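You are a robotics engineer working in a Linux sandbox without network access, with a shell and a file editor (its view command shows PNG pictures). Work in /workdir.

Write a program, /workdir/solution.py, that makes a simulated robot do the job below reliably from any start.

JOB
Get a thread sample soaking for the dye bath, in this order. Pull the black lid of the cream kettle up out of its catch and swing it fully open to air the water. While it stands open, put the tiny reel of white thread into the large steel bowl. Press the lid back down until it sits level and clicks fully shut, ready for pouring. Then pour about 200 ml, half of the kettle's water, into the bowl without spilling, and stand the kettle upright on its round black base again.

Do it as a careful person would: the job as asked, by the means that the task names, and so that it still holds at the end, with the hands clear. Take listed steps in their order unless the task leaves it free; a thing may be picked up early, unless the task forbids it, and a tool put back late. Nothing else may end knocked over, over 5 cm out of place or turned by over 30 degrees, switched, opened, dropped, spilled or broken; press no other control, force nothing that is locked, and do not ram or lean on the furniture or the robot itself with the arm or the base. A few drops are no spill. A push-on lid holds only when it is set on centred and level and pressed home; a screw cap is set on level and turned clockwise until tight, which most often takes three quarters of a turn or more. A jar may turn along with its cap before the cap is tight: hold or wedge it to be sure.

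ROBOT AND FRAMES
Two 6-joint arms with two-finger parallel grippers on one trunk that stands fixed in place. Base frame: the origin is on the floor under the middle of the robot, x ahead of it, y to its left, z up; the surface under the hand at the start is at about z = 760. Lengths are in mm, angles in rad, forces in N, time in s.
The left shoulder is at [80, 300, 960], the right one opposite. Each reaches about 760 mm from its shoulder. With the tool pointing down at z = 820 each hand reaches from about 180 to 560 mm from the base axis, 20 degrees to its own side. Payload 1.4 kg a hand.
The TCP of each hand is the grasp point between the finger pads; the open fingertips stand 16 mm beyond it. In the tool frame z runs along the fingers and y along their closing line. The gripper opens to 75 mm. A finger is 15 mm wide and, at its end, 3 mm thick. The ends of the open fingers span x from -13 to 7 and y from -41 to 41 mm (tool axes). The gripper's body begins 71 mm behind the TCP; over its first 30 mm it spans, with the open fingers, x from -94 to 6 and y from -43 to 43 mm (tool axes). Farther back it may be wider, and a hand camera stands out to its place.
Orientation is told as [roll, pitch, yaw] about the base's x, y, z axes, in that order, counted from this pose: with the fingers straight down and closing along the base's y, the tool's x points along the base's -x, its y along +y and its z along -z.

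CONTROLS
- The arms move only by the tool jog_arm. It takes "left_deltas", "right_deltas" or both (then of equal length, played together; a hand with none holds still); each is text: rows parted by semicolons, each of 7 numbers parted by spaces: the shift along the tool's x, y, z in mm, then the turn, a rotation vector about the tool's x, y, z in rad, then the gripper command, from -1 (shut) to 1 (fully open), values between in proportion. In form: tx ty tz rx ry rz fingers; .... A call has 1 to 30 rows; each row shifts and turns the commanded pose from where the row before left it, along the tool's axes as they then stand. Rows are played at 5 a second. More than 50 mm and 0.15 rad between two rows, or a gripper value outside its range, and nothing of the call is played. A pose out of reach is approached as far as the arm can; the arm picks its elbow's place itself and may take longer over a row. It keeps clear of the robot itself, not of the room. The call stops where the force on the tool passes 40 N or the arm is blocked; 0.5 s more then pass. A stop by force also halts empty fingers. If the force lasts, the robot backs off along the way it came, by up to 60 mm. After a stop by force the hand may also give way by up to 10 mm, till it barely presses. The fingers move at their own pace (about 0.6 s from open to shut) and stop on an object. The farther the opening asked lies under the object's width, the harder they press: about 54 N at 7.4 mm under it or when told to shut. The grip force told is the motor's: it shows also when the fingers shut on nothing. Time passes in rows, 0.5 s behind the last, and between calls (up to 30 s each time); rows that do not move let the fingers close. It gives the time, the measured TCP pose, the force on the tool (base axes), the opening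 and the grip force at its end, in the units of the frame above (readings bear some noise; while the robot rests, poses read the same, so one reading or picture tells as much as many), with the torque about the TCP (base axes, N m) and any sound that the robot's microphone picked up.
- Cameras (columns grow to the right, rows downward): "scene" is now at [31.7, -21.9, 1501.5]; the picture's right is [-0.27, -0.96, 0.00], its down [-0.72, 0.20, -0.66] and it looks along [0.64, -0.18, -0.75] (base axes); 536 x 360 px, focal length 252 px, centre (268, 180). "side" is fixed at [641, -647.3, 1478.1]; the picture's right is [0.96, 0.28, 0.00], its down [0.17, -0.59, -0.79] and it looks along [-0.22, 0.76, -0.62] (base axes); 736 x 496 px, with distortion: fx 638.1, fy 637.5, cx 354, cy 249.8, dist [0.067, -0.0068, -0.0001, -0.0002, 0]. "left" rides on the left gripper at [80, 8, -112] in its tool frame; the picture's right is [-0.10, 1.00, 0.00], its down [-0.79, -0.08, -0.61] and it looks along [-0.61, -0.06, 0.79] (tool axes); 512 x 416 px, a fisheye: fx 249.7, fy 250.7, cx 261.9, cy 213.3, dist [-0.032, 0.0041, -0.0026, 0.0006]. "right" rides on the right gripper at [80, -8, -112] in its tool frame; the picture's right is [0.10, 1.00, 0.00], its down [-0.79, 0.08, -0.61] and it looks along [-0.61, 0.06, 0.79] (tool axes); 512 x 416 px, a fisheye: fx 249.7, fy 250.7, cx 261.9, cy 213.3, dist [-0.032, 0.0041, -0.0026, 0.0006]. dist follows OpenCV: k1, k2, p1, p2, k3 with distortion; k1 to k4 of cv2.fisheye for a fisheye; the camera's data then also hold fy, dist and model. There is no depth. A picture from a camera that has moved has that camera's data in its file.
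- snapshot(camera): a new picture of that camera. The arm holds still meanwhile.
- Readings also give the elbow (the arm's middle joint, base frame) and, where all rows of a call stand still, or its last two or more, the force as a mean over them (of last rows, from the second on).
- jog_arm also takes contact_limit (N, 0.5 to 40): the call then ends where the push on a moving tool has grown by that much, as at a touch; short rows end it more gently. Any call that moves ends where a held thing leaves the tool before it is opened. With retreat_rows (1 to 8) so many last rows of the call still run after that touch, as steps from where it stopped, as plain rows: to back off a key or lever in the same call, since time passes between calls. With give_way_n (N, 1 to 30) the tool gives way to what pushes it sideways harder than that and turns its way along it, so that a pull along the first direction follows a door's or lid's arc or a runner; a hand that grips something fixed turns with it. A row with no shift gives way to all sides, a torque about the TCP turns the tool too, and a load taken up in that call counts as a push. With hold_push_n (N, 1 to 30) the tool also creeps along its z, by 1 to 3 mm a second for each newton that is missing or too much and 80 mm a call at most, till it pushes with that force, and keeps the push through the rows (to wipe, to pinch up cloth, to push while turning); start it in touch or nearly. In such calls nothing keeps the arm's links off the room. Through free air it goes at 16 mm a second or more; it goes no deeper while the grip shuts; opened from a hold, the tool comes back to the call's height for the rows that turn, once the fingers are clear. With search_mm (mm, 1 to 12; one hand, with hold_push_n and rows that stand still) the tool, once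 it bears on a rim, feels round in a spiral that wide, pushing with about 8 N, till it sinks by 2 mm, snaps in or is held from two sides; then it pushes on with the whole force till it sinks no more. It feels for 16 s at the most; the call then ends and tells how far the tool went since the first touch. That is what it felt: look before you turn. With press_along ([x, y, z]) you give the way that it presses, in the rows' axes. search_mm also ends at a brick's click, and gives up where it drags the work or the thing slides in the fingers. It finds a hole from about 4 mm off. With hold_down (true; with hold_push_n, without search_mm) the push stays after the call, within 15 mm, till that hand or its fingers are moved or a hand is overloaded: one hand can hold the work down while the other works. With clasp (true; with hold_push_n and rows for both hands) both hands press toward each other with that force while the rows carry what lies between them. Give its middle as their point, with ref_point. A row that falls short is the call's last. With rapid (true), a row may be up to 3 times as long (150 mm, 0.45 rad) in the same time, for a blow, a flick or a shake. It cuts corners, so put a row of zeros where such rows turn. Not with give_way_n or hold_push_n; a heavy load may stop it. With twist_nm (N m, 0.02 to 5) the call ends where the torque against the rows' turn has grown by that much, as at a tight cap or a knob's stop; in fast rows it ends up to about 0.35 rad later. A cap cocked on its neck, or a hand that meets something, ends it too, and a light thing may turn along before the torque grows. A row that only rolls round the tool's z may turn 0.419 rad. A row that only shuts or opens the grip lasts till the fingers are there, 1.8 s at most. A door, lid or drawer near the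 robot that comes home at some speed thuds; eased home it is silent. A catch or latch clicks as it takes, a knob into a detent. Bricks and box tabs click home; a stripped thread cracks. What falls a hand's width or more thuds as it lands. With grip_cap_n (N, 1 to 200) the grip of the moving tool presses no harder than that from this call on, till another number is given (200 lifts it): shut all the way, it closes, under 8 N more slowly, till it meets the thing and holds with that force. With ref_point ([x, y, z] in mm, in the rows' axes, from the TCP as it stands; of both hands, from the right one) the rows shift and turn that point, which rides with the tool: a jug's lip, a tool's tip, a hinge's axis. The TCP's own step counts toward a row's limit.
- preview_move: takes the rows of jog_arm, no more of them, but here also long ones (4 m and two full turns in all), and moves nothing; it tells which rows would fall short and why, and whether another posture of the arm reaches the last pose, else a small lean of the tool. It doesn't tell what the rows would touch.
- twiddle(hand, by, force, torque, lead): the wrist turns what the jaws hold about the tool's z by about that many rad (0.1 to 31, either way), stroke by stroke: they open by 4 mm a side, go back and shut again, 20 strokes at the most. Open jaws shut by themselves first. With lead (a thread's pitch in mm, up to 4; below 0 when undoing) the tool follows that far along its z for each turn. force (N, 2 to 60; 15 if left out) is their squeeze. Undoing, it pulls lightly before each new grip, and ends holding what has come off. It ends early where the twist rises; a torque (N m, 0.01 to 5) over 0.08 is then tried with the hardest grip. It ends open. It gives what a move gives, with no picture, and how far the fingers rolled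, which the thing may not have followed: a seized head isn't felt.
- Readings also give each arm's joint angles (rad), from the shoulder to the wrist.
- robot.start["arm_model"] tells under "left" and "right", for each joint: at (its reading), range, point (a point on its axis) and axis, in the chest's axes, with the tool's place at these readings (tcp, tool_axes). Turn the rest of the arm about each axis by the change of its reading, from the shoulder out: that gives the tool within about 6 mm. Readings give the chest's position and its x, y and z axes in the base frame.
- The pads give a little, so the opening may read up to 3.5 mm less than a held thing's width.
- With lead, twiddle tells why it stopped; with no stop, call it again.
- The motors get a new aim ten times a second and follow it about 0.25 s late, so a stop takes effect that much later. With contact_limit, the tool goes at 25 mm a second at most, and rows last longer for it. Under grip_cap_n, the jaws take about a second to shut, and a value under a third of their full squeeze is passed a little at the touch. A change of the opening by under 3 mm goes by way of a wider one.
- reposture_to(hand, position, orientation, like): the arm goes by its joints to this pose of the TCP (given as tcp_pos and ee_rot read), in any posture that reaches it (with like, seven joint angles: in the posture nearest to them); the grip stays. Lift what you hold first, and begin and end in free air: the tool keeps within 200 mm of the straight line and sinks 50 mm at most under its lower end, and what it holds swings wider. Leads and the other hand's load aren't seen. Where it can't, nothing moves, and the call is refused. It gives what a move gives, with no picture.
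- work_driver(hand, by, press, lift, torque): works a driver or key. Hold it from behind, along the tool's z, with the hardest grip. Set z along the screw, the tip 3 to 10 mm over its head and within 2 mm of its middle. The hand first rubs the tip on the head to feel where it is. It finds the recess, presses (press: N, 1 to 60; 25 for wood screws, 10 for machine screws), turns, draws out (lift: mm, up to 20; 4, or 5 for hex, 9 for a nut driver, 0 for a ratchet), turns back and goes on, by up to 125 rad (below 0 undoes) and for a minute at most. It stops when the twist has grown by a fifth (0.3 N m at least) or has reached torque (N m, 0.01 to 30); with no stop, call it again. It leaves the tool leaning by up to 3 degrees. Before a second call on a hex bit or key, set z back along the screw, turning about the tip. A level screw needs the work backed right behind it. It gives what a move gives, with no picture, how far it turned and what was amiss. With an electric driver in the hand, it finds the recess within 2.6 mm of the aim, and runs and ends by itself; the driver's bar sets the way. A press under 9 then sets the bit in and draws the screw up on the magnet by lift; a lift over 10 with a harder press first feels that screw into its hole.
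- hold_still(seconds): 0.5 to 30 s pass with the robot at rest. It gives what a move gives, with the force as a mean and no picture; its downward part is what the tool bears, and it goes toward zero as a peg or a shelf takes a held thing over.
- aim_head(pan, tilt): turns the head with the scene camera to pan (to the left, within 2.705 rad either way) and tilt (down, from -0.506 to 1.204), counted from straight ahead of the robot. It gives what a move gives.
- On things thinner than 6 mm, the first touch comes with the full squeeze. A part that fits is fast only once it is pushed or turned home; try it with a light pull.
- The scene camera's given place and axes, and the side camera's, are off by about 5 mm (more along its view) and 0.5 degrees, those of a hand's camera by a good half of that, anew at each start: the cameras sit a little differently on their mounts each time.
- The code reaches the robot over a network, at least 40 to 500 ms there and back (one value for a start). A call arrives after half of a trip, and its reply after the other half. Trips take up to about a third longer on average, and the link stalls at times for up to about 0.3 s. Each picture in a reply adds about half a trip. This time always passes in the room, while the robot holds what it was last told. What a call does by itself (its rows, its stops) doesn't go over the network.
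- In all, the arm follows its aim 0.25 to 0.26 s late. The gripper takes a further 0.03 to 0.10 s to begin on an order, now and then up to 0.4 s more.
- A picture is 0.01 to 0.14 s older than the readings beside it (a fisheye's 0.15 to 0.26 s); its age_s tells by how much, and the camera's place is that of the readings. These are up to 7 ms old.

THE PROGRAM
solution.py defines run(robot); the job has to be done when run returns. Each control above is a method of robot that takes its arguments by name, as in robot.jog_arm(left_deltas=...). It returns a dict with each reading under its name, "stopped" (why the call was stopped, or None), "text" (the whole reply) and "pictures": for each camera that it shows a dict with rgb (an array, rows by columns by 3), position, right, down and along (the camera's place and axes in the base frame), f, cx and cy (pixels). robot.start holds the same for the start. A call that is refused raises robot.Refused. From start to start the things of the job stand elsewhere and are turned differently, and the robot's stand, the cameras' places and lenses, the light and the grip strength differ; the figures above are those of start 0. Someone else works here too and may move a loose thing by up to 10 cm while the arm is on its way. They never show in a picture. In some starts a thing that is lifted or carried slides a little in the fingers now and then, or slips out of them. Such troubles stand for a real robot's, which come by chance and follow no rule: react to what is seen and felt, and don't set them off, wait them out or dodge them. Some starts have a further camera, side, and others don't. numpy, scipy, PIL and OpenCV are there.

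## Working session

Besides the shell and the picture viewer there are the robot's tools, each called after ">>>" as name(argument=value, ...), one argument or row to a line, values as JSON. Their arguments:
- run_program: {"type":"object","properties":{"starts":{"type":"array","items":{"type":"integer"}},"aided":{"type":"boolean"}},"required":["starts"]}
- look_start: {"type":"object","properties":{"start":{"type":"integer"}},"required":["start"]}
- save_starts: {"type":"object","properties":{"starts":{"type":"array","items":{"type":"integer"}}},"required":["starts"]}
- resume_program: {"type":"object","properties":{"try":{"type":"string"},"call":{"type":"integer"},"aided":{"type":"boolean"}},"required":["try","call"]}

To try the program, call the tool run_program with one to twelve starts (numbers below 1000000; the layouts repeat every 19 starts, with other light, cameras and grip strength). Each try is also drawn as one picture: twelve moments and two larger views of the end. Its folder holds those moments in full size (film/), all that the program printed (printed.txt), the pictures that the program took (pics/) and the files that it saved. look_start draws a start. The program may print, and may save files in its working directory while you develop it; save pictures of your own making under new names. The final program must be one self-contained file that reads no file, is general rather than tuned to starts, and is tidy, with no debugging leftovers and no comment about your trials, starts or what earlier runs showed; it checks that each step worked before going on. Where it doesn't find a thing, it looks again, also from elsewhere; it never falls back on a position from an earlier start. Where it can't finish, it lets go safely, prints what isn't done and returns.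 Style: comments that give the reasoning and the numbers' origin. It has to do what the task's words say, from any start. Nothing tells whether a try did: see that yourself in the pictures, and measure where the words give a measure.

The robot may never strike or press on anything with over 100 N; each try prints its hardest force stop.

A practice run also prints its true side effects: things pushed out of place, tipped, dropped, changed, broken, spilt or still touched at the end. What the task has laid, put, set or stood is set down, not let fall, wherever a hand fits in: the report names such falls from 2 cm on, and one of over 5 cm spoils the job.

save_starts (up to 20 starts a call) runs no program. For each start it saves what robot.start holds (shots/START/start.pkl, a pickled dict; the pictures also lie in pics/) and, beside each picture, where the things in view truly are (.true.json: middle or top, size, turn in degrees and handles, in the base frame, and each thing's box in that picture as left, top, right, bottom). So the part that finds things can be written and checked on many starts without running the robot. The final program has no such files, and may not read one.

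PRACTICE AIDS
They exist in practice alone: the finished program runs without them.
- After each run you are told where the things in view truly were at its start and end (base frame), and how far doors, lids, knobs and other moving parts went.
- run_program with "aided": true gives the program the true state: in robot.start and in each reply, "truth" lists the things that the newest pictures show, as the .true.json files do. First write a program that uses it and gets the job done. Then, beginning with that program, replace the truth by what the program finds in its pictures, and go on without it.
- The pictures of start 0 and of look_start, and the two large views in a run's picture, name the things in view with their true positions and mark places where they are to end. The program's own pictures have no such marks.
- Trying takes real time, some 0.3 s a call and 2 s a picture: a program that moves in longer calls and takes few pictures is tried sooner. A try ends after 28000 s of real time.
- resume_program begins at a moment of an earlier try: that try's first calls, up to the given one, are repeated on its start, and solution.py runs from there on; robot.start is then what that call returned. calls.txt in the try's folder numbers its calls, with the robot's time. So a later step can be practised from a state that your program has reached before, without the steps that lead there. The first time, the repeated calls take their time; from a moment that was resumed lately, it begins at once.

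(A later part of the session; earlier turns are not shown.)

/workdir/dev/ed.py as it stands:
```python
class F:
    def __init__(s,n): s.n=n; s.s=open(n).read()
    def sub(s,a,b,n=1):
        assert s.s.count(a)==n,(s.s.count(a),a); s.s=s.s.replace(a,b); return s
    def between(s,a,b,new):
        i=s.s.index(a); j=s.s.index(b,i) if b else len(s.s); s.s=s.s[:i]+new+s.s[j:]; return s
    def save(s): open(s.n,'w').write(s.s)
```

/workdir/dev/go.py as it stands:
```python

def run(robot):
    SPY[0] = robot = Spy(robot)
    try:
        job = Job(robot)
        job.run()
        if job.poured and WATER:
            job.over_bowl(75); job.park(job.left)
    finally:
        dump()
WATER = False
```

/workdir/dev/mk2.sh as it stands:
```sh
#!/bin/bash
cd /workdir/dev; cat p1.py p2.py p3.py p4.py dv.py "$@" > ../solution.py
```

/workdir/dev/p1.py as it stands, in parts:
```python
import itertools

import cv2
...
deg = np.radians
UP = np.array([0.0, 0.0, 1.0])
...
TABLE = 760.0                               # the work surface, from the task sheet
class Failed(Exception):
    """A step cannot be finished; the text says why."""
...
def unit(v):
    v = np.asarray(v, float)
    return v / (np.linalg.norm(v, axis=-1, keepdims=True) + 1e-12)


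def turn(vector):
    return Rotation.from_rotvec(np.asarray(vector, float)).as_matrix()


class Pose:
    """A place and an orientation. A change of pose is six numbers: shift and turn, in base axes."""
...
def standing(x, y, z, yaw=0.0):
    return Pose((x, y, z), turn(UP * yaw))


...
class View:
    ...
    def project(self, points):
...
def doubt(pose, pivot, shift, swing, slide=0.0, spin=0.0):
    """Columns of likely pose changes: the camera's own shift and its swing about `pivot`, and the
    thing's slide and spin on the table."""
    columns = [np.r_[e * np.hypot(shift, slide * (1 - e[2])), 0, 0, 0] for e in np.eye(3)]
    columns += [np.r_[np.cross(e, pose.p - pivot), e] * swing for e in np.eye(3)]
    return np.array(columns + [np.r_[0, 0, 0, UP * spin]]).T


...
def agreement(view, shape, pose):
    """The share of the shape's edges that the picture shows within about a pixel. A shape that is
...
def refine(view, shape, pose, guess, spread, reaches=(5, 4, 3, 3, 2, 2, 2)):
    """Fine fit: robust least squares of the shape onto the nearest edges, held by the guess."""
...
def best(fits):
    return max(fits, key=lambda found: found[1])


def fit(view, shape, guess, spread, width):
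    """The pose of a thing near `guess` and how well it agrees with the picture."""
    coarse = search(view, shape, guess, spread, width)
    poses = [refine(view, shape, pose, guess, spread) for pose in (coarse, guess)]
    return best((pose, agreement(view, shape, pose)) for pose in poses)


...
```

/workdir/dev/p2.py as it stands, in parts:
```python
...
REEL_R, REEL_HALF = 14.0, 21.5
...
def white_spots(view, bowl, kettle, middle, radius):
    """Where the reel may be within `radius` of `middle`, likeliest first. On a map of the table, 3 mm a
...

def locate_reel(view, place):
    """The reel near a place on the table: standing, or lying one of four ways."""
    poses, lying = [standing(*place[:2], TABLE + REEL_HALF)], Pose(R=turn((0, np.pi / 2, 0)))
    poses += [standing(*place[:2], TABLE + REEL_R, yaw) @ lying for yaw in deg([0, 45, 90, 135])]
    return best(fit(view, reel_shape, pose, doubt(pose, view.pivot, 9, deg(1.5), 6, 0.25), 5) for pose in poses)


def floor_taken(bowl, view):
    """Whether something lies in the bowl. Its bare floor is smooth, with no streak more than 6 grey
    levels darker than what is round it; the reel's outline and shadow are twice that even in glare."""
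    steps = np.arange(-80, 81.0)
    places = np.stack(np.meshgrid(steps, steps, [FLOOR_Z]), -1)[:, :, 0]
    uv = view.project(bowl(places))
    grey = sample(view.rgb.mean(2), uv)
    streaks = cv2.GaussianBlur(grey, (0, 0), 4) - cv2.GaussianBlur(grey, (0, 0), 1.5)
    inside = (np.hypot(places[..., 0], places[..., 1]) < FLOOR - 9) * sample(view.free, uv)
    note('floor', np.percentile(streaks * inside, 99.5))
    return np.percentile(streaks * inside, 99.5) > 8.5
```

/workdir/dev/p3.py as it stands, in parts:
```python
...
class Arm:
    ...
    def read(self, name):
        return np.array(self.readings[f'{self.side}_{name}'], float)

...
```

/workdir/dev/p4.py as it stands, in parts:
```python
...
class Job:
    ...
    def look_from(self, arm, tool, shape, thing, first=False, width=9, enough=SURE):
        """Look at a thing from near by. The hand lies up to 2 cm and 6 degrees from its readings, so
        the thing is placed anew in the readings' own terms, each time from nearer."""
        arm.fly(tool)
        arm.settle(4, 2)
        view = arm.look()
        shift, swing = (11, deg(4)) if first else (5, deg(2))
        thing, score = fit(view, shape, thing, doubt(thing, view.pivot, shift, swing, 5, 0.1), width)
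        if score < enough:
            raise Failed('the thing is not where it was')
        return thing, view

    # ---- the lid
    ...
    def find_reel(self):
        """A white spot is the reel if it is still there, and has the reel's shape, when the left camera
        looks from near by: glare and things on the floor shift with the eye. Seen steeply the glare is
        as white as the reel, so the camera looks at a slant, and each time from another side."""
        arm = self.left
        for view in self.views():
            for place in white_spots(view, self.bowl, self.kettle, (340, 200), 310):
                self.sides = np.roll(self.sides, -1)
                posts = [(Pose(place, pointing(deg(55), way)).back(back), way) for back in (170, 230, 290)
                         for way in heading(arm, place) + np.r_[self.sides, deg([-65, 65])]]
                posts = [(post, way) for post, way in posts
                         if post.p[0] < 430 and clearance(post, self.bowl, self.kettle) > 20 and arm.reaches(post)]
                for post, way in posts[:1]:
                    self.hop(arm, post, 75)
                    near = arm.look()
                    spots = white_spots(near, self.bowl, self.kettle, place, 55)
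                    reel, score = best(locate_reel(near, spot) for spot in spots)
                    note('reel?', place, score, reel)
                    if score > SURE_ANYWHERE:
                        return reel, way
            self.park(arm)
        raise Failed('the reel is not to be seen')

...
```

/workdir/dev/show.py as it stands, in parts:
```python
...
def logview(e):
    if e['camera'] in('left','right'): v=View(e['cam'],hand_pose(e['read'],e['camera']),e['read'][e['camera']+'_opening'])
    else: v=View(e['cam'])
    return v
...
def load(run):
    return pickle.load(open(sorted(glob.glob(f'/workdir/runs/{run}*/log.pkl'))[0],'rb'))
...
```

View /tmp/a.png

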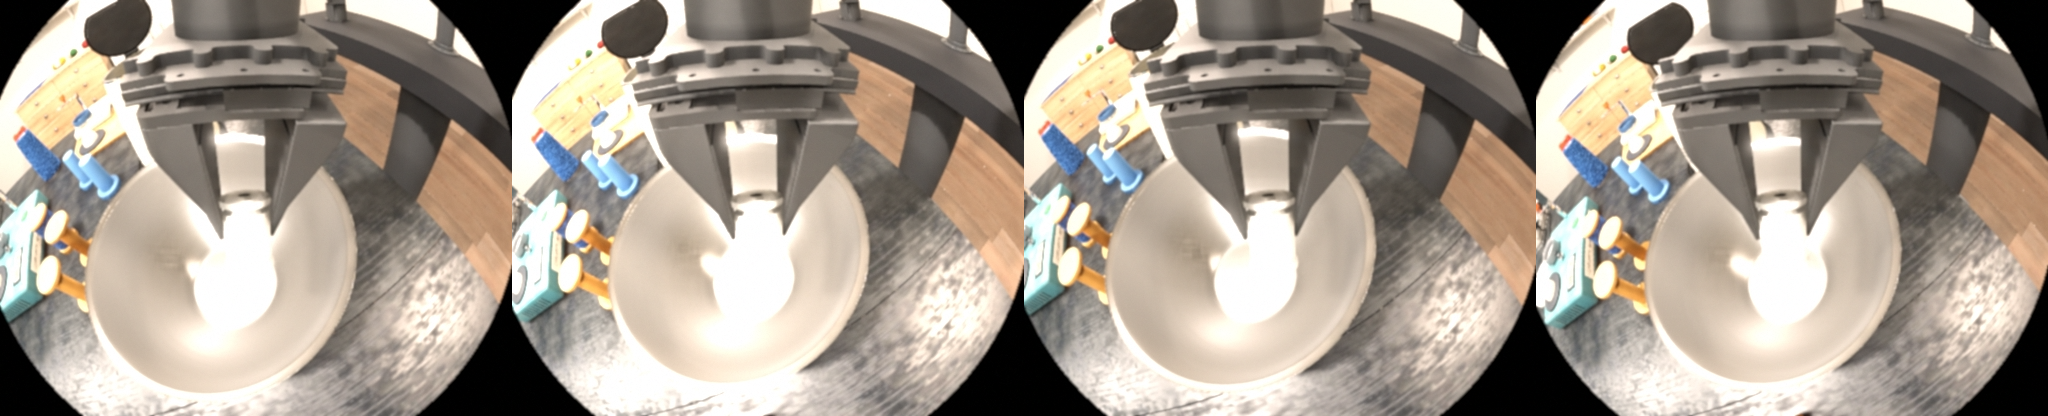

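```bash
cd /workdir/dev; cp p4.py p4_v8.py; python3 - <<'EOF'
from ed import F
f=F('p2.py')
f.between("def locate_reel(view, place):","def floor_taken",'''def locate_reel(view, place):
    """The reel near a place on the table: standing, or lying one of four ways. A camera that dips some
    degrees more than it reads misjudges the range by 30 mm; a halo was measured at up to 1.6 mm."""
    poses, lying = [standing(*place[:2], TABLE + REEL_HALF)], Pose(R=turn((0, np.pi / 2, 0)))
    poses += [standing(*place[:2], TABLE + REEL_R, yaw) @ lying for yaw in deg([0, 45, 90, 135])]
    fits, glaring = [], functools.partial(reel_shape, halo=1.6)
    for guess in poses:
        spread = np.c_[doubt(guess, view.pivot, 9, deg(1.5), 6, 0.25), np.r_[30 * unit(guess.p - view.pose.p), 0, 0, 0]]
        pose, score = fit(view, reel_shape, guess, spread, 5)
        fits.append((pose, max(score, agreement(view, glaring, refine(view, glaring, pose, guess, spread)))))
    return best(fits)


''').save()
f=F('p1.py'); f.sub("import itertools\n","import functools\nimport itertools\n").save()
f=F('p4.py')
f.sub('''        shift, swing = (11, deg(4)) if first else (5, deg(2))
        thing, score = fit(view, shape, thing, doubt(thing, view.pivot, shift, swing, 5, 0.1), width)
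        if score < enough:
            raise Failed('the thing is not where it was')
        return thing, view
''','''        for shift, swing in ((11, 4), (20, 7)) if first else ((5, 2),):
            found, score = fit(view, shape, thing, doubt(thing, view.pivot, shift, deg(swing), 5, 0.1), width)
            if score > enough:
                return found, view
        raise Failed('the thing is not where it was')
''')
f.sub('''The hand lies up to 2 cm and 6 degrees from its readings, so
        the thing is placed anew in the readings' own terms, each time from nearer."""''','''The hand lies up to 2 cm and 6 degrees from its readings, and at
        full stretch twice that, so the thing is placed anew in the readings' own terms, each time from nearer."""''')
f.sub('''            for place in white_spots(view, self.bowl, self.kettle, (340, 200), 310):
                self.sides = np.roll(self.sides, -1)
''','''            self.sides = np.roll(self.sides, -1)
            for place in white_spots(view, self.bowl, self.kettle, (340, 200), 310):
''')
f.save()
EOF
cat > t64.py <<'EOF'
import os; os.environ['OMP_NUM_THREADS']='1'; os.environ['OPENBLAS_NUM_THREADS']='1'
exec(open('/workdir/dev/t55.py').read().split("if __name__=='__main__':\n  ims")[0])
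cv2.setNumThreads(1)
import multiprocessing as mp
S=pickle.load(open('set.pkl','rb'))
def job(a):
    i,gain=a; e=dict(S[i]); e['cam']=dict(e['cam'],rgb=np.clip(e['cam']['rgb'][:,:,:3]*gain,0,255))
    v=logview(e); T=[t for t in e['truth'] if t['name']=='thread spool']; t=np.array(T[0]['centre']) if T else np.zeros(3)
    line=f"{e['run']:18s}{e['n']:4d} {gain}"
    for f in e['fits'][::5]:
        P,s=locate_reel(v,f['guess'][0]); line+=f" | {s:.2f} {'U' if abs(P.R[2,2])>.7 else 'L'}{np.linalg.norm(P.p-t):4.0f}"
    return line
if __name__=='__main__':
    idx=[i for i,e in enumerate(S) if len(e['fits'])==15]
    with mp.Pool(2) as p:
        for l in p.imap(job,[(i,1) for i in idx]): print(l,flush=True)
EOF
time python3 t64.py
```

```text
040_start10606      35 1 | 0.84 U  16 | 0.85 U  15 | 0.85 U  17
040_start11707      32 1 | 0.93 U  12 | 0.49 L  50 | 0.93 U  10
040_start12808      33 1 | 0.89 U  18 | 0.82 U  15 | 0.87 U  19
040_start12808      46 1 | 0.86 U  13 | 0.85 U  11 | 0.82 U  15
040_start5101       36 1 | 0.83 U  16 | 0.67 L  45 | 0.76 U  16
040_start5101       50 1 | 0.90 U  14 | 0.85 U  14 | 0.92 U  15
040_start6202       32 1 | 0.80 U  24 | 0.42 L  47 | 0.78 U  18
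040_start7303       33 1 | 0.89 U   7 | 0.89 U   8 | 0.89 U   5
040_start8404       32 1 | 0.85 U  19 | 0.82 U  18 | 0.85 U  19
040_start9505       33 1 | 0.91 U  17 | 0.55 L  22 | 0.73 L  39
041_start10606      35 1 | 0.87 U  16 | 0.87 U  15 | 0.89 U  17
041_start10606      52 1 | 0.91 U  15 | 0.92 U  14 | 0.88 U  12
041_start11         32 1 | 0.83 U  10 | 0.84 U  10 | 0.78 U  10
041_start11         51 1 | 0.94 U   3 | 0.93 U   3 | 0.93 U   2
041_start12808      36 1 | 0.88 U  21 | 0.84 U  18 | 0.87 U  23
041_start13909      33 1 | 0.92 U   6 | 0.90 U   4 | 0.92 U   7
041_start13909      48 1 | 0.93 U   5 | 0.93 U   4 | 0.45 L 131
041_start15010      33 1 | 0.88 U  15 | 0.86 U  14 | 0.81 U  12
041_start16111      32 1 | 0.87 U  27 | 0.55 L  90 | 0.57 L 106
041_start16111      34 1 | 0.50 L 182 | 0.41 L 255 | 0.39 L 195
041_start16111      36 1 | 0.53 U 121 | 0.69 L 141 | 0.67 L 110
041_start16111      41 1 | 0.89 U  28 | 0.64 L  50 | 0.61 L  51
041_start16111      43 1 | 0.54 L 200 | 0.40 U 253 | 0.54 L 201
041_start16111      45 1 | 0.64 L 165 | 0.60 L 127 | 0.65 L 165
041_start16111      50 1 | 0.60 L  85 | 0.62 L  90 | 0.88 U  29
041_start16111      52 1 | 0.46 L 180 | 0.45 L 254 | 0.41 L 188
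041_start16111      54 1 | 0.60 L 128 | 0.51 L 118 | 0.59 L  90
041_start16111      60 1 | 0.86 U  28 | 0.61 L  50 | 0.59 L  88
041_start16111      62 1 | 0.72 U  20 | 0.72 U  19 | 0.73 U  20
041_start17212      30 1 | 0.90 U  14 | 0.90 U  13 | 0.91 U  12
041_start17212      44 1 | 0.89 U  12 | 0.91 U  12 | 0.91 U  11
041_start8404       34 1 | 0.89 U  19 | 0.48 L  49 | 0.86 U  18
042_start18313      32 1 | 0.89 U  22 | 0.66 L  25 | 0.90 U  21
042_start19414      31 1 | 0.90 U  11 | 0.89 U  11 | 0.88 U  12
042_start20515      34 1 | 0.83 U   7 | 0.87 U   8 | 0.84 U   6
042_start20515      49 1 | 0.89 U   6 | 0.90 U   6 | 0.93 U   8
042_start21616      33 1 | 0.89 U  19 | 0.91 U  18 | 0.43 L  55
042_start21616      46 1 | 0.92 U  19 | 0.93 U  17 | 0.88 U  20
046_start1003       35 1 | 0.92 U  11 | 0.89 U  11 | 0.91 U  10
046_start102104     31 1 | 0.93 U  16 | 0.52 L  63 | 0.51 L  69
046_start11707      36 1 | 0.92 U  12 | 0.54 L  50 | 0.92 U   9
046_start306486     34 1 | 0.92 U  20 | 0.65 L  29 | 0.50 U  52
048_start721643     33 1 | 0.88 U  16 | 0.89 U  15 | 0.43 L  86
048_start721643     46 1 | 0.89 U  12 | 0.90 U  11 | 0.88 U  12
054_start450413     33 1 | 0.79 U  25 | 0.55 L  48 | 0.60 L  29
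054_start450413     35 1 | 0.47 L 179 | 0.37 L 191 | 0.59 L 247
054_start450413     37 1 | 0.53 L 162 | 0.41 U 173 | 0.62 L 124
054_start450413     42 1 | 0.84 U  25 | 0.66 L  64 | 0.52 L  29
054_start450413     44 1 | 0.40 L 195 | 0.33 L 198 | 0.26 L 259
054_start450413     46 1 | 0.49 L 170 | 0.52 U 127 | 0.50 L 170
054_start450413     51 1 | 0.87 U  24 | 0.60 L  97 | 0.58 L  31
054_start450413     53 1 | 0.42 L 178 | 0.28 L 262 | 0.31 L 199
054_start450413     55 1 | 0.54 L 125 | 0.49 L 138 | 0.53 L  75
054_start450413     61 1 | 0.41 L 285 | 0.39 L 301 | 0.56 L 208
054_start450413     63 1 | 0.58 L 354 | 0.53 L 303 | 0.49 L 304
054_start450413     65 1 | 0.39 L  47 | 0.43 L 104 | 0.43 L 106
054_start450413     72 1 | 0.83 U  25 | 0.66 L  96 | 0.56 L  29
054_start450413     74 1 | 0.43 L 192 | 0.36 L 238 | 0.34 L 238
054_start450413     76 1 | 0.47 L 162 | 0.47 U 131 | 0.49 L 163
054_start450413     81 1 | 0.88 U  25 | 0.56 L  64 | 0.50 L  29
054_start450413     83 1 | 0.39 L 192 | 0.33 L 256 | 0.26 L 201
054_start450413     85 1 | 0.57 L 168 | 0.55 L 123 | 0.52 L 200
054_start450413     90 1 | 0.88 U  24 | 0.58 L  95 | 0.53 L  29
054_start450413     92 1 | 0.42 L 185 | 0.28 L 233 | 0.36 L 190
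054_start450413     94 1 | 0.58 L  75 | 0.44 L 154 | 0.50 L  87
054_start450413    100 1 | 0.46 L 284 | 0.46 L 284 | 0.39 L 278
054_start450413    102 1 | 0.57 L 296 | 0.45 L 303 | 0.47 L 308
054_start450413    104 1 | 0.86 U  21 | 0.41 L  49 | 0.49 L  18
real	2m45.234s
user	4m49.910s
sys	0m23.080s
```

```bash
cd /workdir/dev; ./mk2.sh go.py; python3 -m py_compile ../solution.py; rm -rf ../__pycache__
```

```text
(no output)
```

>>> run_program(
  starts=[450413,30104,30057,30097,30022,30077],
  aided=true,
)

```text
start 450413: the program ran to its end; ended at 421 s after 229 calls; force stops 0; side effects: none; picture: runs/061_start450413/film.png
truly, at the start (base frame, mm): kettle lid middle [611.0, -143.0, 975.0], turned to -0.0 degrees (shut 0.0, open 82.0); thread spool middle [412.0, 168.0, 781.0], turned -135.0 degrees; dye bowl middle [638.0, 132.0, 822.0], turned -10.0 degrees; kettle middle [610.0, -171.0, 874.0], turned -90.0 degrees; kettle switch middle [513.0, -195.0, 798.0], turned to 0.0 degrees (shut 0.0, open 14.0); kettle plug middle [590.0, -380.0, 781.0], turned -90.0 degrees; kettle base cord middle [619.0, -268.0, 769.0]; kettle base middle [610.0, -140.0, 771.0], turned -90.0 degrees; ball winder core middle [790.0, -180.0, 807.0], turned -90.0 degrees
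truly, at the end (base frame, mm): kettle lid middle [615.0, -145.0, 975.0], turned to -0.0 degrees (shut 0.0, open 82.0); thread spool middle [671.0, 140.0, 778.0], turned 126.0 degrees; dye bowl middle [638.0, 132.0, 822.0], turned -10.0 degrees; kettle middle [616.0, -173.0, 874.0], turned -86.0 degrees; kettle plug middle [590.0, -380.0, 781.0], turned -90.0 degrees; kettle switch middle [521.0, -204.0, 798.0], turned to 0.0 degrees (shut 0.0, open 14.0); kettle base cord middle [619.0, -268.0, 769.0]
truly, parts that move: kettle lid turns from 0 (shut) to 82 (open) degrees: -0 at the start, -0 to 82 on the way, -0 at the end; kettle switch turns from 0 (shut) to 14 (open) degrees: 0 at the start, 0 to 0 on the way, 0 at the end; ball winder crank turns from 0 (shut) to 360 (open) degrees: 0 at the start, 0 to 0 on the way, 0 at the end; ball winder chuck turns from 0 (shut) to 360 (open) degrees: 0 at the start, 0 to 0 on the way, 0 at the end
put the reel into the bowl: the reel is not to be seen in the bowl
put the reel into the bowl: the reel is not to be seen
done

start 30104: the program ran to its end; ended at 300 s after 196 calls; force stops 0; side effects: none; picture: runs/061_start30104/film.png
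truly, at the start (base frame, mm): kettle lid middle [611.0, -143.0, 975.0], turned to -0.0 degrees (shut 0.0, open 82.0); thread spool middle [418.0, 323.0, 781.0], turned -120.0 degrees; dye bowl middle [630.0, 120.0, 822.0], turned -90.0 degrees; kettle middle [610.0, -171.0, 874.0], turned -90.0 degrees; kettle switch middle [513.0, -195.0, 798.0], turned to 0.0 degrees (shut 0.0, open 14.0); kettle plug middle [590.0, -380.0, 781.0], turned -90.0 degrees; kettle base cord middle [619.0, -268.0, 769.0]; kettle base middle [610.0, -140.0, 771.0], turned -90.0 degrees; ball winder core middle [790.0, -180.0, 807.0], turned -90.0 degrees; taut yarn hank middle [726.0, 600.0, 813.0], turned -90.0 degrees
truly, at the end (base frame, mm): kettle lid middle [611.0, -143.0, 975.0], turned to -0.0 degrees (shut 0.0, open 82.0); thread spool middle [667.0, 116.0, 778.0], turned 134.0 degrees; dye bowl middle [630.0, 120.0, 822.0], turned -90.0 degrees; kettle middle [608.0, -171.0, 874.0], turned -94.0 degrees; kettle plug middle [590.0, -380.0, 781.0], turned -90.0 degrees; kettle switch middle [510.0, -189.0, 798.0], turned to 0.0 degrees (shut 0.0, open 14.0); kettle base cord middle [619.0, -268.0, 769.0]
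truly, parts that move: kettle lid turns from 0 (shut) to 82 (open) degrees: -0 at the start, -0 to 82 on the way, -0 at the end; kettle switch turns from 0 (shut) to 14 (open) degrees: 0 at the start, 0 to 0 on the way, 0 at the end; ball winder crank turns from 0 (shut) to 360 (open) degrees: 0 at the start, 0 to 0 on the way, 0 at the end; ball winder chuck turns from 0 (shut) to 360 (open) degrees: 0 at the start, 0 to 0 on the way, 0 at the end
put the reel into the bowl: the thing is not where it was
done

start 30057: the program ran to its end; ended at 259 s after 177 calls; force stops 0; side effects: none; picture: runs/061_start30057/film.png
truly, at the start (base frame, mm): kettle lid middle [611.0, -143.0, 975.0], turned to -0.0 degrees (shut 0.0, open 82.0); thread spool middle [412.0, 168.0, 781.0], turned -135.0 degrees; dye bowl middle [638.0, 132.0, 822.0], turned -10.0 degrees; kettle middle [610.0, -171.0, 874.0], turned -90.0 degrees; kettle switch middle [513.0, -195.0, 798.0], turned to 0.0 degrees (shut 0.0, open 14.0); kettle plug middle [590.0, -380.0, 781.0], turned -90.0 degrees; kettle base cord middle [619.0, -268.0, 769.0]; kettle base middle [610.0, -140.0, 771.0], turned -90.0 degrees; ball winder core middle [790.0, -180.0, 807.0], turned -90.0 degrees
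truly, at the end (base frame, mm): kettle lid middle [615.0, -146.0, 975.0], turned to -0.0 degrees (shut 0.0, open 82.0); thread spool middle [675.0, 130.0, 778.0], turned 130.0 degrees; dye bowl middle [638.0, 132.0, 822.0], turned -10.0 degrees; kettle middle [615.0, -174.0, 874.0], turned -88.0 degrees; kettle plug middle [590.0, -380.0, 781.0], turned -90.0 degrees; kettle switch middle [520.0, -201.0, 798.0], turned to 0.0 degrees (shut 0.0, open 14.0); kettle base cord middle [619.0, -268.0, 769.0]
truly, parts that move: kettle lid turns from 0 (shut) to 82 (open) degrees: -0 at the start, -0 to 82 on the way, -0 at the end; kettle switch turns from 0 (shut) to 14 (open) degrees: 0 at the start, 0 to 0 on the way, 0 at the end; ball winder crank turns from 0 (shut) to 360 (open) degrees: 0 at the start, 0 to 0 on the way, 0 at the end; ball winder chuck turns from 0 (shut) to 360 (open) degrees: 0 at the start, 0 to 0 on the way, 0 at the end
done

start 30097: the program ran to its end; ended at 368 s after 189 calls; force stops 0; side effects: none; picture: runs/061_start30097/film.png
truly, at the start (base frame, mm): kettle lid middle [611.0, -93.0, 975.0], turned to -0.0 degrees (shut 0.0, open 82.0); thread spool middle [449.0, 92.0, 781.0], turned 157.0 degrees; dye bowl middle [667.0, 194.0, 822.0], turned 6.0 degrees; kettle middle [610.0, -121.0, 874.0], turned -90.0 degrees; kettle switch middle [513.0, -145.0, 798.0], turned to 0.0 degrees (shut 0.0, open 14.0); kettle plug middle [590.0, -330.0, 781.0], turned -90.0 degrees; kettle base cord middle [619.0, -218.0, 769.0]; kettle base middle [610.0, -90.0, 771.0], turned -90.0 degrees; ball winder crank middle [710.0, -570.0, 823.0], turned to 0.0 degrees (shut 0.0, open 360.0); ball winder core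 middle [790.0, -130.0, 807.0], turned -90.0 degrees
truly, at the end (base frame, mm): kettle lid middle [612.0, -95.0, 975.0], turned to -0.0 degrees (shut 0.0, open 82.0); thread spool middle [702.0, 203.0, 778.0], turned -39.0 degrees; dye bowl middle [667.0, 194.0, 822.0], turned 6.0 degrees; kettle middle [609.0, -123.0, 874.0], turned -94.0 degrees; kettle plug middle [590.0, -330.0, 781.0], turned -90.0 degrees; kettle switch middle [511.0, -140.0, 798.0], turned to 0.0 degrees (shut 0.0, open 14.0); ball winder crank middle [710.0, -570.0, 823.0], turned to 0.0 degrees (shut 0.0, open 360.0); kettle base cord middle [619.0, -218.0, 769.0]
truly, parts that move: kettle lid turns from 0 (shut) to 82 (open) degrees: -0 at the start, -0 to 82 on the way, -0 at the end; kettle switch turns from 0 (shut) to 14 (open) degrees: 0 at the start, 0 to 0 on the way, 0 at the end; ball winder crank turns from 0 (shut) to 360 (open) degrees: 0 at the start, 0 to 0 on the way, 0 at the end; ball winder chuck turns from 0 (shut) to 360 (open) degrees: 0 at the start, 0 to 0 on the way, 0 at the end
put the reel into the bowl: the thing is not where it was
done

start 30022: the program ran to its end; ended at 344 s after 175 calls; force stops 0; side effects: none; picture: runs/061_start30022/film.png
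truly, at the start (base frame, mm): kettle lid middle [611.0, -143.0, 975.0], turned to -0.0 degrees (shut 0.0, open 82.0); thread spool middle [461.0, 237.0, 781.0], turned -60.0 degrees; dye bowl middle [645.0, 112.0, 822.0], turned -10.0 degrees; kettle middle [610.0, -171.0, 874.0], turned -90.0 degrees; kettle switch middle [513.0, -195.0, 798.0], turned to 0.0 degrees (shut 0.0, open 14.0); kettle plug middle [590.0, -380.0, 781.0], turned -90.0 degrees; kettle base cord middle [619.0, -268.0, 769.0]; kettle base middle [610.0, -140.0, 771.0], turned -90.0 degrees; ball winder core middle [790.0, -180.0, 807.0], turned -90.0 degrees
truly, at the end (base frame, mm): kettle lid middle [610.0, -144.0, 975.0], turned to -0.0 degrees (shut 0.0, open 82.0); thread spool middle [677.0, 114.0, 778.0], turned 139.0 degrees; dye bowl middle [645.0, 112.0, 822.0], turned -10.0 degrees; kettle middle [611.0, -172.0, 874.0], turned -88.0 degrees; kettle plug middle [590.0, -380.0, 781.0], turned -90.0 degrees; kettle switch middle [515.0, -198.0, 798.0], turned to 0.0 degrees (shut 0.0, open 14.0); kettle base cord middle [619.0, -268.0, 769.0]
truly, parts that move: kettle lid turns from 0 (shut) to 82 (open) degrees: -0 at the start, -0 to 82 on the way, -0 at the end; kettle switch turns from 0 (shut) to 14 (open) degrees: 0 at the start, 0 to 0 on the way, 0 at the end; ball winder crank turns from 0 (shut) to 360 (open) degrees: 0 at the start, 0 to 0 on the way, 0 at the end; ball winder chuck turns from 0 (shut) to 360 (open) degrees: 0 at the start, 0 to 0 on the way, 0 at the end; spool winder run key slides from 0 (shut) to 2 (open) mm: -0 at the start, -0 to -0 on the way, -0 at the end
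done

start 30077: the program ran to its end; ended at 260 s after 183 calls; force stops 0; side effects: none; picture: runs/061_start30077/film.png
truly, at the start (base frame, mm): kettle lid middle [561.0, -143.0, 975.0], turned to -0.0 degrees (shut 0.0, open 82.0); thread spool middle [393.0, 220.0, 781.0], turned -48.0 degrees; dye bowl middle [580.0, 120.0, 822.0], turned -90.0 degrees; kettle middle [560.0, -171.0, 874.0], turned -90.0 degrees; kettle base top [560.0, -140.0, 777.0], turned 0.0 degrees; kettle switch middle [463.0, -195.0, 798.0], turned to 0.0 degrees (shut 0.0, open 14.0); kettle plug middle [540.0, -380.0, 781.0], turned -90.0 degrees; kettle base cord middle [569.0, -268.0, 769.0]; kettle base middle [560.0, -140.0, 771.0], turned -90.0 degrees; ball winder core middle [740.0, -180.0, 807.0], turned -90.0 degrees; ball winder core middle [800.0, -260.0, 807.0], turned -90.0 degrees; ball winder crank middle [660.0, -620.0, 823.0], turned to 0.0 degrees (shut 0.0, open 360.0); taut yarn hank middle [676.0, 600.0, 813.0], turned -90.0 degrees
truly, at the end (base frame, mm): kettle lid middle [562.0, -145.0, 975.0], turned to -0.0 degrees (shut 0.0, open 82.0); thread spool middle [605.0, 121.0, 778.0], turned 136.0 degrees; dye bowl middle [580.0, 120.0, 822.0], turned -90.0 degrees; kettle middle [560.0, -173.0, 874.0], turned -92.0 degrees; kettle base top [560.0, -140.0, 777.0], turned 0.0 degrees; kettle plug middle [540.0, -380.0, 781.0], turned -90.0 degrees; kettle switch middle [463.0, -193.0, 798.0], turned to 0.0 degrees (shut 0.0, open 14.0); kettle base cord middle [569.0, -268.0, 769.0]; ball winder crank middle [660.0, -620.0, 823.0], turned to 0.0 degrees (shut 0.0, open 360.0); taut yarn hank middle [676.0, 600.0, 813.0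], turned -90.0 degrees
truly, parts that move: kettle lid turns from 0 (shut) to 82 (open) degrees: -0 at the start, -0 to 82 on the way, -0 at the end; kettle switch turns from 0 (shut) to 14 (open) degrees: 0 at the start, 0 to 0 on the way, 0 at the end; ball winder crank turns from 0 (shut) to 360 (open) degrees: 0 at the start, 0 to 0 on the way, 0 at the end; ball winder chuck turns from 0 (shut) to 360 (open) degrees: 0 at the start, 0 to 0 on the way, 0 at the end
done
```

```bash
cd /workdir/dev; grep -v -E 'watch|hold |fit #.*kettle' ../runs/061_start450413/notes.txt | grep -v 'reel_shape 0\.[0-6]' | cut -c1-220; for s in 30104 30097 30022 30057 30077; do echo == $s; grep -E 'TROUBLE|floor|reel\?|down|survey|!!' ../runs/061_start$s/notes.txt | cut -c1-200; done; cat peak.sh; ./peak.sh 061
```

```text
      fit #6 bowl_shape 0.85 [-9.9 -7.2  8.9] [-0.1 -0.6 -0. ]
#6 t=8 survey 0.89 0.85 <[ 601.3 -134.7  787.2] [-0.3  0.2 90.1]> <[635.1 137.8 768.9] [-0.1 -0.6 -0. ]>
#8 t=19 lid 1.00 0.67
#24 t=42 lid 82.00 0.61
      fit #28 bowl_shape 0.85 [-10.1  -7.3   9. ] [-0.1 -0.6 -0.1]
#28 t=50 survey 0.89 0.85 <[ 602.9 -136.2  786. ] [-0.   0.3 90.8]> <[634.9 137.7 769. ] [-0.1 -0.6 -0.1]>
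#32 t=63 reel? [414. 172. 790.] 0.84 <[427.7 155.8 794.8] [-0.   0.3  1.2]>
#45 t=82 place pitch 66
      fit #48 bowl_shape 0.65 [ 27.  -17.3  23.9] [-1.6 -5.2  1.4]
#48 t=87 place pitch 64
      fit #52 bowl_shape 0.65 [-4.5  2.1  0.9] [0.8 0.  0.8]
#52 t=91 place pitch 64
#56 t=96 down [left [688.8 133.4 823.9] err [ 0.4  0.7 -1.4] [-0.1  0.4  0.1] lag [ 0.4  0.4 -5.1] [0.4 0.4 0.1] F [-11.1   3.1   0.1] op 25.5]
#58 t=100 place pitch 66
      fit #61 bowl_shape 0.58 [ 26.2 -18.4  23.4] [-2.4 -5.   1.9]
#61 t=103 floor 5.82
#61 t=103 TROUBLE put the reel into the bowl the reel is not to be seen in the bowl
      fit #65 bowl_shape 0.85 [-10.1  -7.3   9.1] [-0.1 -0.6 -0.1]
#65 t=110 survey 0.89 0.85 <[ 602.9 -136.   786. ] [-0.   0.2 90.9]> <[634.9 137.7 769.1] [-0.1 -0.6 -0.1]>
#65 t=110 place pitch 66
      fit #68 bowl_shape 0.6 [ 24.9 -21.6  22. ] [-2.6 -5.   2. ]
#68 t=123 floor 8.20
#73 t=134 reel? [369. -53. 790.] 0.58 <[392.6 -80.8 752.9] [-116.8   88.1   57.7]>
#75 t=141 reel? [390.  19. 790.] 0.33 <[345.9  51.7 785.2] [-45.   89.6 -47.6]>
#77 t=147 reel? [375. -23. 790.] 0.44 <[391.4 -35.3 765.8] [57.  87.6 55. ]>
#82 t=162 reel? [372. -53. 790.] 0.49 <[362.5  -4.9 789. ] [ 17.   89.9 101. ]>
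#84 t=169 reel? [378.  19. 790.] 0.51 <[354.7  18.3 787.2] [ 10.9  89.5 104.1]>
#86 t=175 reel? [498.  -2. 790.] 0.52 <[447.9 -25.1 847.9] [-110.8   88.8   -6.1]>
#91 t=190 reel? [366. -53. 790.] 0.46 <[317.5 -85.1 798.3] [-153.4   88.7  -68.8]>
#93 t=197 reel? [423.  79. 790.] 0.55 <[406.1  82.3 741. ] [ 157.9   88.5 -117.3]>
#95 t=204 reel? [390.  25. 790.] 0.56 <[405.9  62.8 743.2] [-65.9  89.4  23.5]>
#101 t=220 reel? [411. 427. 790.] 0.55 <[363.6 450.9 797.2] [-84.   89.4   2.4]>
#103 t=227 reel? [453. 457. 790.] 0.51 <[328.7 490.7 853.2] [ 60.7  89.5 145.5]>
#105 t=234 reel? [483. 202. 790.] 0.51 <[433.8 235.6 779.7] [ 170.9   89.6 -106.6]>
#106 t=242 TROUBLE put the reel into the bowl the reel is not to be seen
      fit #108 bowl_shape 0.83 [-11.5  -8.3  10.5] [-0.1 -0.7 -0.1]
#108 t=243 survey 0.90 0.83 <[ 602.9 -136.   785.4] [-0.   0.1 90.9]> <[633.5 136.7 770.5] [-0.1 -0.7 -0.1]>
#108 t=243 place pitch 68
      fit #112 bowl_shape 0.57 [ 31.5 -21.8  26.7] [-2.2 -5.1  3.5]
#112 t=258 floor 14.38
      fit #116 bowl_shape 0.83 [-11.5  -8.3  10.6] [-0.1 -0.7 -0.1]
#116 t=265 survey 0.90 0.83 <[ 602.7 -136.   785.7] [-0.   0.2 90.9]> <[633.5 136.7 770.6] [-0.1 -0.7 -0.1]>
#119 t=276 lid 82.00 0.63
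   !! 131 294.7 None ['heard: click']
#132 t=296 click True 0
#138 t=302 lid 1.00 0.66
      fit #142 bowl_shape 0.83 [-11.5  -8.4  10.6] [-0.1 -0.7 -0.1]
#142 t=310 survey 0.91 0.83 <[ 601.5 -135.9  787.5] [-0.3  0.1 92.1]> <[633.5 136.6 770.6] [-0.1 -0.7 -0.1]>
      fit #144 bowl_shape 0.8 [-0.8 -4.7  5.1] [ 0.4 -0.6 -0. ]
#144 t=320 levelled 0.80 <[ 596.6 -131.4  776. ] [ 0.4  1.  91.1]> <[632.5 135.5 760. ] [-0.6 -0.2 -1.1]>
#160 t=338 plan 0.45 15.00 0.00
      fit #162 bowl_shape 0.74 [-0.9 -0.7  0.1] [-0.1 -0.  -0. ]
      fit #164 bowl_shape 0.7 [-1.3 -0.1  0.2] [-0.1 -0.   0. ]
      fit #166 bowl_shape 0.76 [-1.3 -0.3 -0.1] [-0.1  0.   0. ]
      fit #168 bowl_shape 0.66 [-0.6 -0.5 -0.3] [-0.1  0.  -0. ]
      fit #170 bowl_shape 0.68 [-1.2 -0.6  0. ] [-0.1  0.  -0. ]
      fit #172 bowl_shape 0.65 [-1.2 -1.   0.1] [-0.1 -0.  -0. ]
      fit #174 bowl_shape 0.67 [-1.5 -0.4  0.1] [-0.1 -0.  -0. ]
      fit #176 bowl_shape 0.72 [-1.1 -0.5 -0.2] [-0.1  0.  -0. ]
      fit #178 bowl_shape 0.72 [-1.3 -0.4  0.3] [-0.1 -0.1 -0. ]
      fit #180 bowl_shape 0.7 [-1.  -0.4 -0. ] [-0.1  0.  -0. ]
      fit #182 bowl_shape 0.62 [-0.7 -0.5  0.1] [-0.1 -0.1 -0. ]
      fit #184 bowl_shape 0.68 [-0.6 -0.4 -0.1] [-0.1  0.  -0. ]
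      fit #186 bowl_shape 0.66 [-0.4 -0.7  0.1] [-0.1 -0.  -0. ]
      fit #188 bowl_shape 0.66 [-0.9 -0.7  0.1] [-0.1 -0.  -0. ]
      fit #190 bowl_shape 0.67 [-0.8 -0.5  0.1] [-0.1 -0.  -0. ]
      fit #208 base_shape 0.77 [ 0.5 -1.2 -0.9] [ 0.1  0.1 -0. ]
#224 t=410 off [ 2.6 -0.2  1.8] [ 0.6 -0.3  0.4]
#228 t=417 off [1.1 1.  0.3] [-0.3  0.6  1.8]
== 30104
#6 t=8 survey 0.92 0.90 <[ 610.1 -127.4  786. ] [-0.2  0.1 90.1]> <[633.3 131.4 771.1] [ 0.  -0.7  0. ]>
#32 t=54 survey 0.92 0.89 <[ 611.7 -130.4  785.8] [-0.3 -0.2 87.4]> <[632.9 131.2 771.4] [ 0.  -0.7  0. ]>
#36 t=66 reel? [432. 337. 790.] 0.88 <[435.3 328.4 785.6] [ 1.1  0.  -0.2]>
#43 t=76 TROUBLE put the reel into the bowl the thing is not where it was
#47 t=82 survey 0.92 0.89 <[ 611.7 -130.4  785.8] [-0.3 -0.2 87.4]> <[632.9 131.2 771.4] [ 0.  -0.7  0. ]>
#51 t=94 reel? [438. 235. 790.] 0.79 <[445.1 218.6 775.9] [-0.1 -0.9  2.7]>
#71 t=125 down [left [683.1 121.3 807.4] err [-3.3 -1.5 -3.5] [-0.2  0.3 -0. ] lag [-0.7  2.3 -8.6] [ 0.2  0.5 -0. ] F [-10.4   3.8   1.5] op 23.2]
#78 t=133 floor 23.36
#82 t=140 survey 0.92 0.90 <[ 611.6 -130.4  785.9] [-0.3 -0.2 87.4]> <[633.6 131.4 771.1] [-0.1 -0.7  0. ]>
   !! 99 172.5 None ['heard: click']
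#110 t=188 survey 0.92 0.90 <[ 611.7 -129.   786.8] [-0.3  0.1 86.2]> <[633.6 131.3 771.1] [-0.1 -0.7  0. ]>
== 30097
#6 t=10 survey 0.92 0.90 <[599.2 -81.3 787.8] [-0.2  0.  90.5]> <[658.3 203.5 769.4] [ 0.1 -0.6  0.1]>
#28 t=59 survey 0.91 0.90 <[599.  -76.8 788.2] [-0.3  0.1 87. ]> <[658.3 203.5 769.4] [ 0.1 -0.6  0.1]>
#32 t=74 reel? [447. 100. 790.] 0.93 <[451.2  87.  776.5] [0.1 0.5 0.4]>
#39 t=86 TROUBLE put the reel into the bowl the thing is not where it was
#43 t=95 survey 0.91 0.89 <[599.  -76.8 788.3] [-0.3  0.1 87. ]> <[658.8 203.6 769.1] [ 0.1 -0.5  0.2]>
#47 t=109 reel? [528. 118. 790.] 0.94 <[523.3 100.5 780.6] [0.2 0.5 0.7]>
#70 t=154 down [left [699.9 212.6 795.1] err [-2.3  0.4 -0.5] [ 0.1 -0.3  0.1] lag [-0.8  3.7 -6.3] [0.2 0.1 0.3] F [-8.5  2.   0.8] op 26.2]
#76 t=163 floor 22.77
#80 t=172 survey 0.91 0.89 <[599.  -76.8 788.3] [-0.3  0.1 87. ]> <[658.5 203.4 769.4] [ 0.1 -0.6  0.1]>
   !! 94 207.4 None ['heard: click']
#105 t=226 survey 0.91 0.89 <[600.9 -76.  788.3] [-0.3  0.  86.2]> <[658.5 203.4 769.3] [ 0.1 -0.6  0.1]>
== 30022
#6 t=10 survey 0.90 0.92 <[ 595.9 -132.3  783.3] [-0.1  0.2 89.8]> <[634.  114.9 764.5] [ 0.1 -0.2  0. ]>
#28 t=61 survey 0.89 0.92 <[ 597.5 -132.7  781.2] [ 0.1  0.2 89.8]> <[634.  114.9 764.6] [ 0.1 -0.2  0. ]>
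#32 t=76 reel? [459. 244. 790.] 0.88 <[463.6 235.2 771.3] [-0.   0.7  1.2]>
#52 t=115 down [left [680.4 120.1 789.3] err [ 1.7  0.7 -1.1] [ 0.  -0.3  0.2] lag [ 2.6  3.7 -4.7] [ 0.4 -0.5  0.1] F [-7.8  1.   1.6] op 25.6]
#59 t=125 floor 22.69
#63 t=135 survey 0.89 0.89 <[ 597.4 -132.7  781.3] [ 0.1  0.2 89.8]> <[634.  115.  764.4] [ 0.1 -0.2  0. ]>
   !! 78 172.8 None ['heard: click']
#89 t=193 survey 0.90 0.89 <[ 598.6 -133.5  781. ] [ 0.1  0.1 90.6]> <[634.  115.  764.4] [ 0.1 -0.2  0. ]>
== 30057
#6 t=8 survey 0.94 0.89 <[ 599.1 -135.2  783.5] [-0.2  0.1 89.8]> <[633.  133.3 764.6] [ 0.  -0.2  0. ]>
#32 t=52 survey 0.93 0.89 <[ 600.1 -136.   781.4] [-0.   0.  90.8]> <[633.1 133.4 764.7] [ 0.  -0.2  0. ]>
#36 t=65 reel? [414. 169. 790.] 0.88 <[434.2 150.2 793.8] [-0.1  0.2  1.2]>
#57 t=95 down [left [684.5 130.6 812.8] err [0.6 0.5 3.9] [-0.2 -0.5 -0. ] lag [-0.3 -0.6 -2.2] [ 0.3  0.1 -0.2] F [-16.9   6.6   0.3] op 24.3]
#64 t=103 floor 21.68
#68 t=110 survey 0.93 0.88 <[ 600.1 -136.   781.4] [-0.   0.  90.8]> <[633.1 133.4 764.7] [ 0.  -0.2  0. ]>
   !! 81 137.3 None ['heard: click']
#92 t=152 survey 0.94 0.88 <[ 598.3 -135.7  783.1] [-0.2  0.1 91.8]> <[633.1 133.4 764.7] [ 0.  -0.2  0. ]>
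== 30077
#6 t=8 survey 0.93 0.88 <[ 559.3 -139.8  780. ] [ 0.1  0.3 90. ]> <[582.  115.6 761.9] [-0.  -0.2  0.1]>
#33 t=52 survey 0.92 0.88 <[ 559.9 -140.1  779.7] [ 0.1  0.2 90.1]> <[582.  115.5 761.9] [-0.  -0.2  0.1]>
#37 t=65 reel? [402. 214. 790.] 0.90 <[389.9 224.  769.5] [-0.3  1.  -0.4]>
#58 t=95 down [left [609.1 140.6 799.2] err [-0.6  0.4 -2.5] [-0.   0.   0.1] lag [ 2.5  1.6 -3.3] [ 0.  -0.5  0.2] F [-0.3  0.2  0.7] op 25.4]
#64 t=101 floor 20.41
#68 t=109 survey 0.92 0.87 <[ 560.  -140.1  779.6] [ 0.2  0.2 90.1]> <[582.  115.6 761.9] [-0.  -0.2  0.1]>
   !! 83 138.0 None ['heard: click']
#94 t=152 survey 0.92 0.87 <[ 556.4 -138.4  780.7] [-0.1  0.3 87.7]> <[582.  115.6 761.9] [-0.  -0.2  0.1]>
#!/bin/bash
for d in /workdir/runs/$1*; do echo -n "$(basename $d) "; grep -h 'watch' $d/notes.txt | awk '{for(i=1;i<=NF;i++) if($i=="tilt") print $(i+1), $0}' | sort -n | tail -1 | cut -d' ' -f2- | cut -c1-125; done
061_start30022 #138 t=285 watch 0.75 true [ 632.6 -156.9  970.5] tilt 82.66 lean -0.7 | fit-true [-17.5   5.2  -0.1] [-0.4  0.7 -1.7] | err 
061_start30057 #140 t=219 watch 0.71 true [ 635.4 -135.6  972.3] tilt 82.07 lean -1.1 | fit-true [-13.6   2.7  -0.3] [-0.5  0.3 -2.5] | err 
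061_start30077 #144 t=212 watch 0.75 true [ 552.5 -149.2  967.8] tilt 82.68 lean -0.2 | fit-true [ 1.1 -4.   1.6] [-0.9  0.3 -0.5] | err [ 0
061_start30097 #152 t=304 watch 0.66 true [645.6 -79.9 971.4] tilt 82.46 lean -0.7 | fit-true [-7.2  8.4  0.2] [-0.6  0.5 -0.6] | err [ 0.4 
061_start30104 #159 t=258 watch 0.77 true [ 597.5 -149.1  970.9] tilt 82.70 lean -1.0 | fit-true [-0.6 14.8 -0.9] [-0.4  1.  -0.2] | err [-0
061_start450413 #188 t=368 watch 0.68 true [ 633.4 -135.8  970.2] tilt 82.40 lean -0.6 | fit-true [-13.2   5.5  -0.5] [-0.2  0.2 -3.1] | err 
```

```bash
cd /workdir/dev; cat > t65.py <<'EOF'
exec(open('/workdir/dev/t55.py').read().split("if __name__=='__main__':\n  ims")[0])
L={e['n']:e for e in load('061_start450413')}
ims=[];tops=[]
for n in (61,68,112,28,65,108):
    e=L[n]; v=logview(e); f=max([f for f in e['fits'] if f['name']=='bowl_shape'],key=lambda f:f['score']); B=Pose(*f['pose'])
    u,w=v.project(B(UP*3)).round().astype(int); h=70 if e['camera']=='left' else 30
    c=v.rgb[w-h:w+h,u-h:u+h].astype(np.uint8); c=cv2.resize(c,(320,320),interpolation=cv2.INTER_CUBIC)
    ims.append(c[::-1,::-1] if e['camera']=='left' else c); c=ims[-1]
    tops.append((np.clip((c.astype(float)-200)/55,0,1)*255).astype(np.uint8))
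Image.fromarray(np.vstack([np.hstack(ims),np.hstack(tops)])).save('/tmp/a.png')
EOF
python3 t65.py
```

```text
(no output)
```

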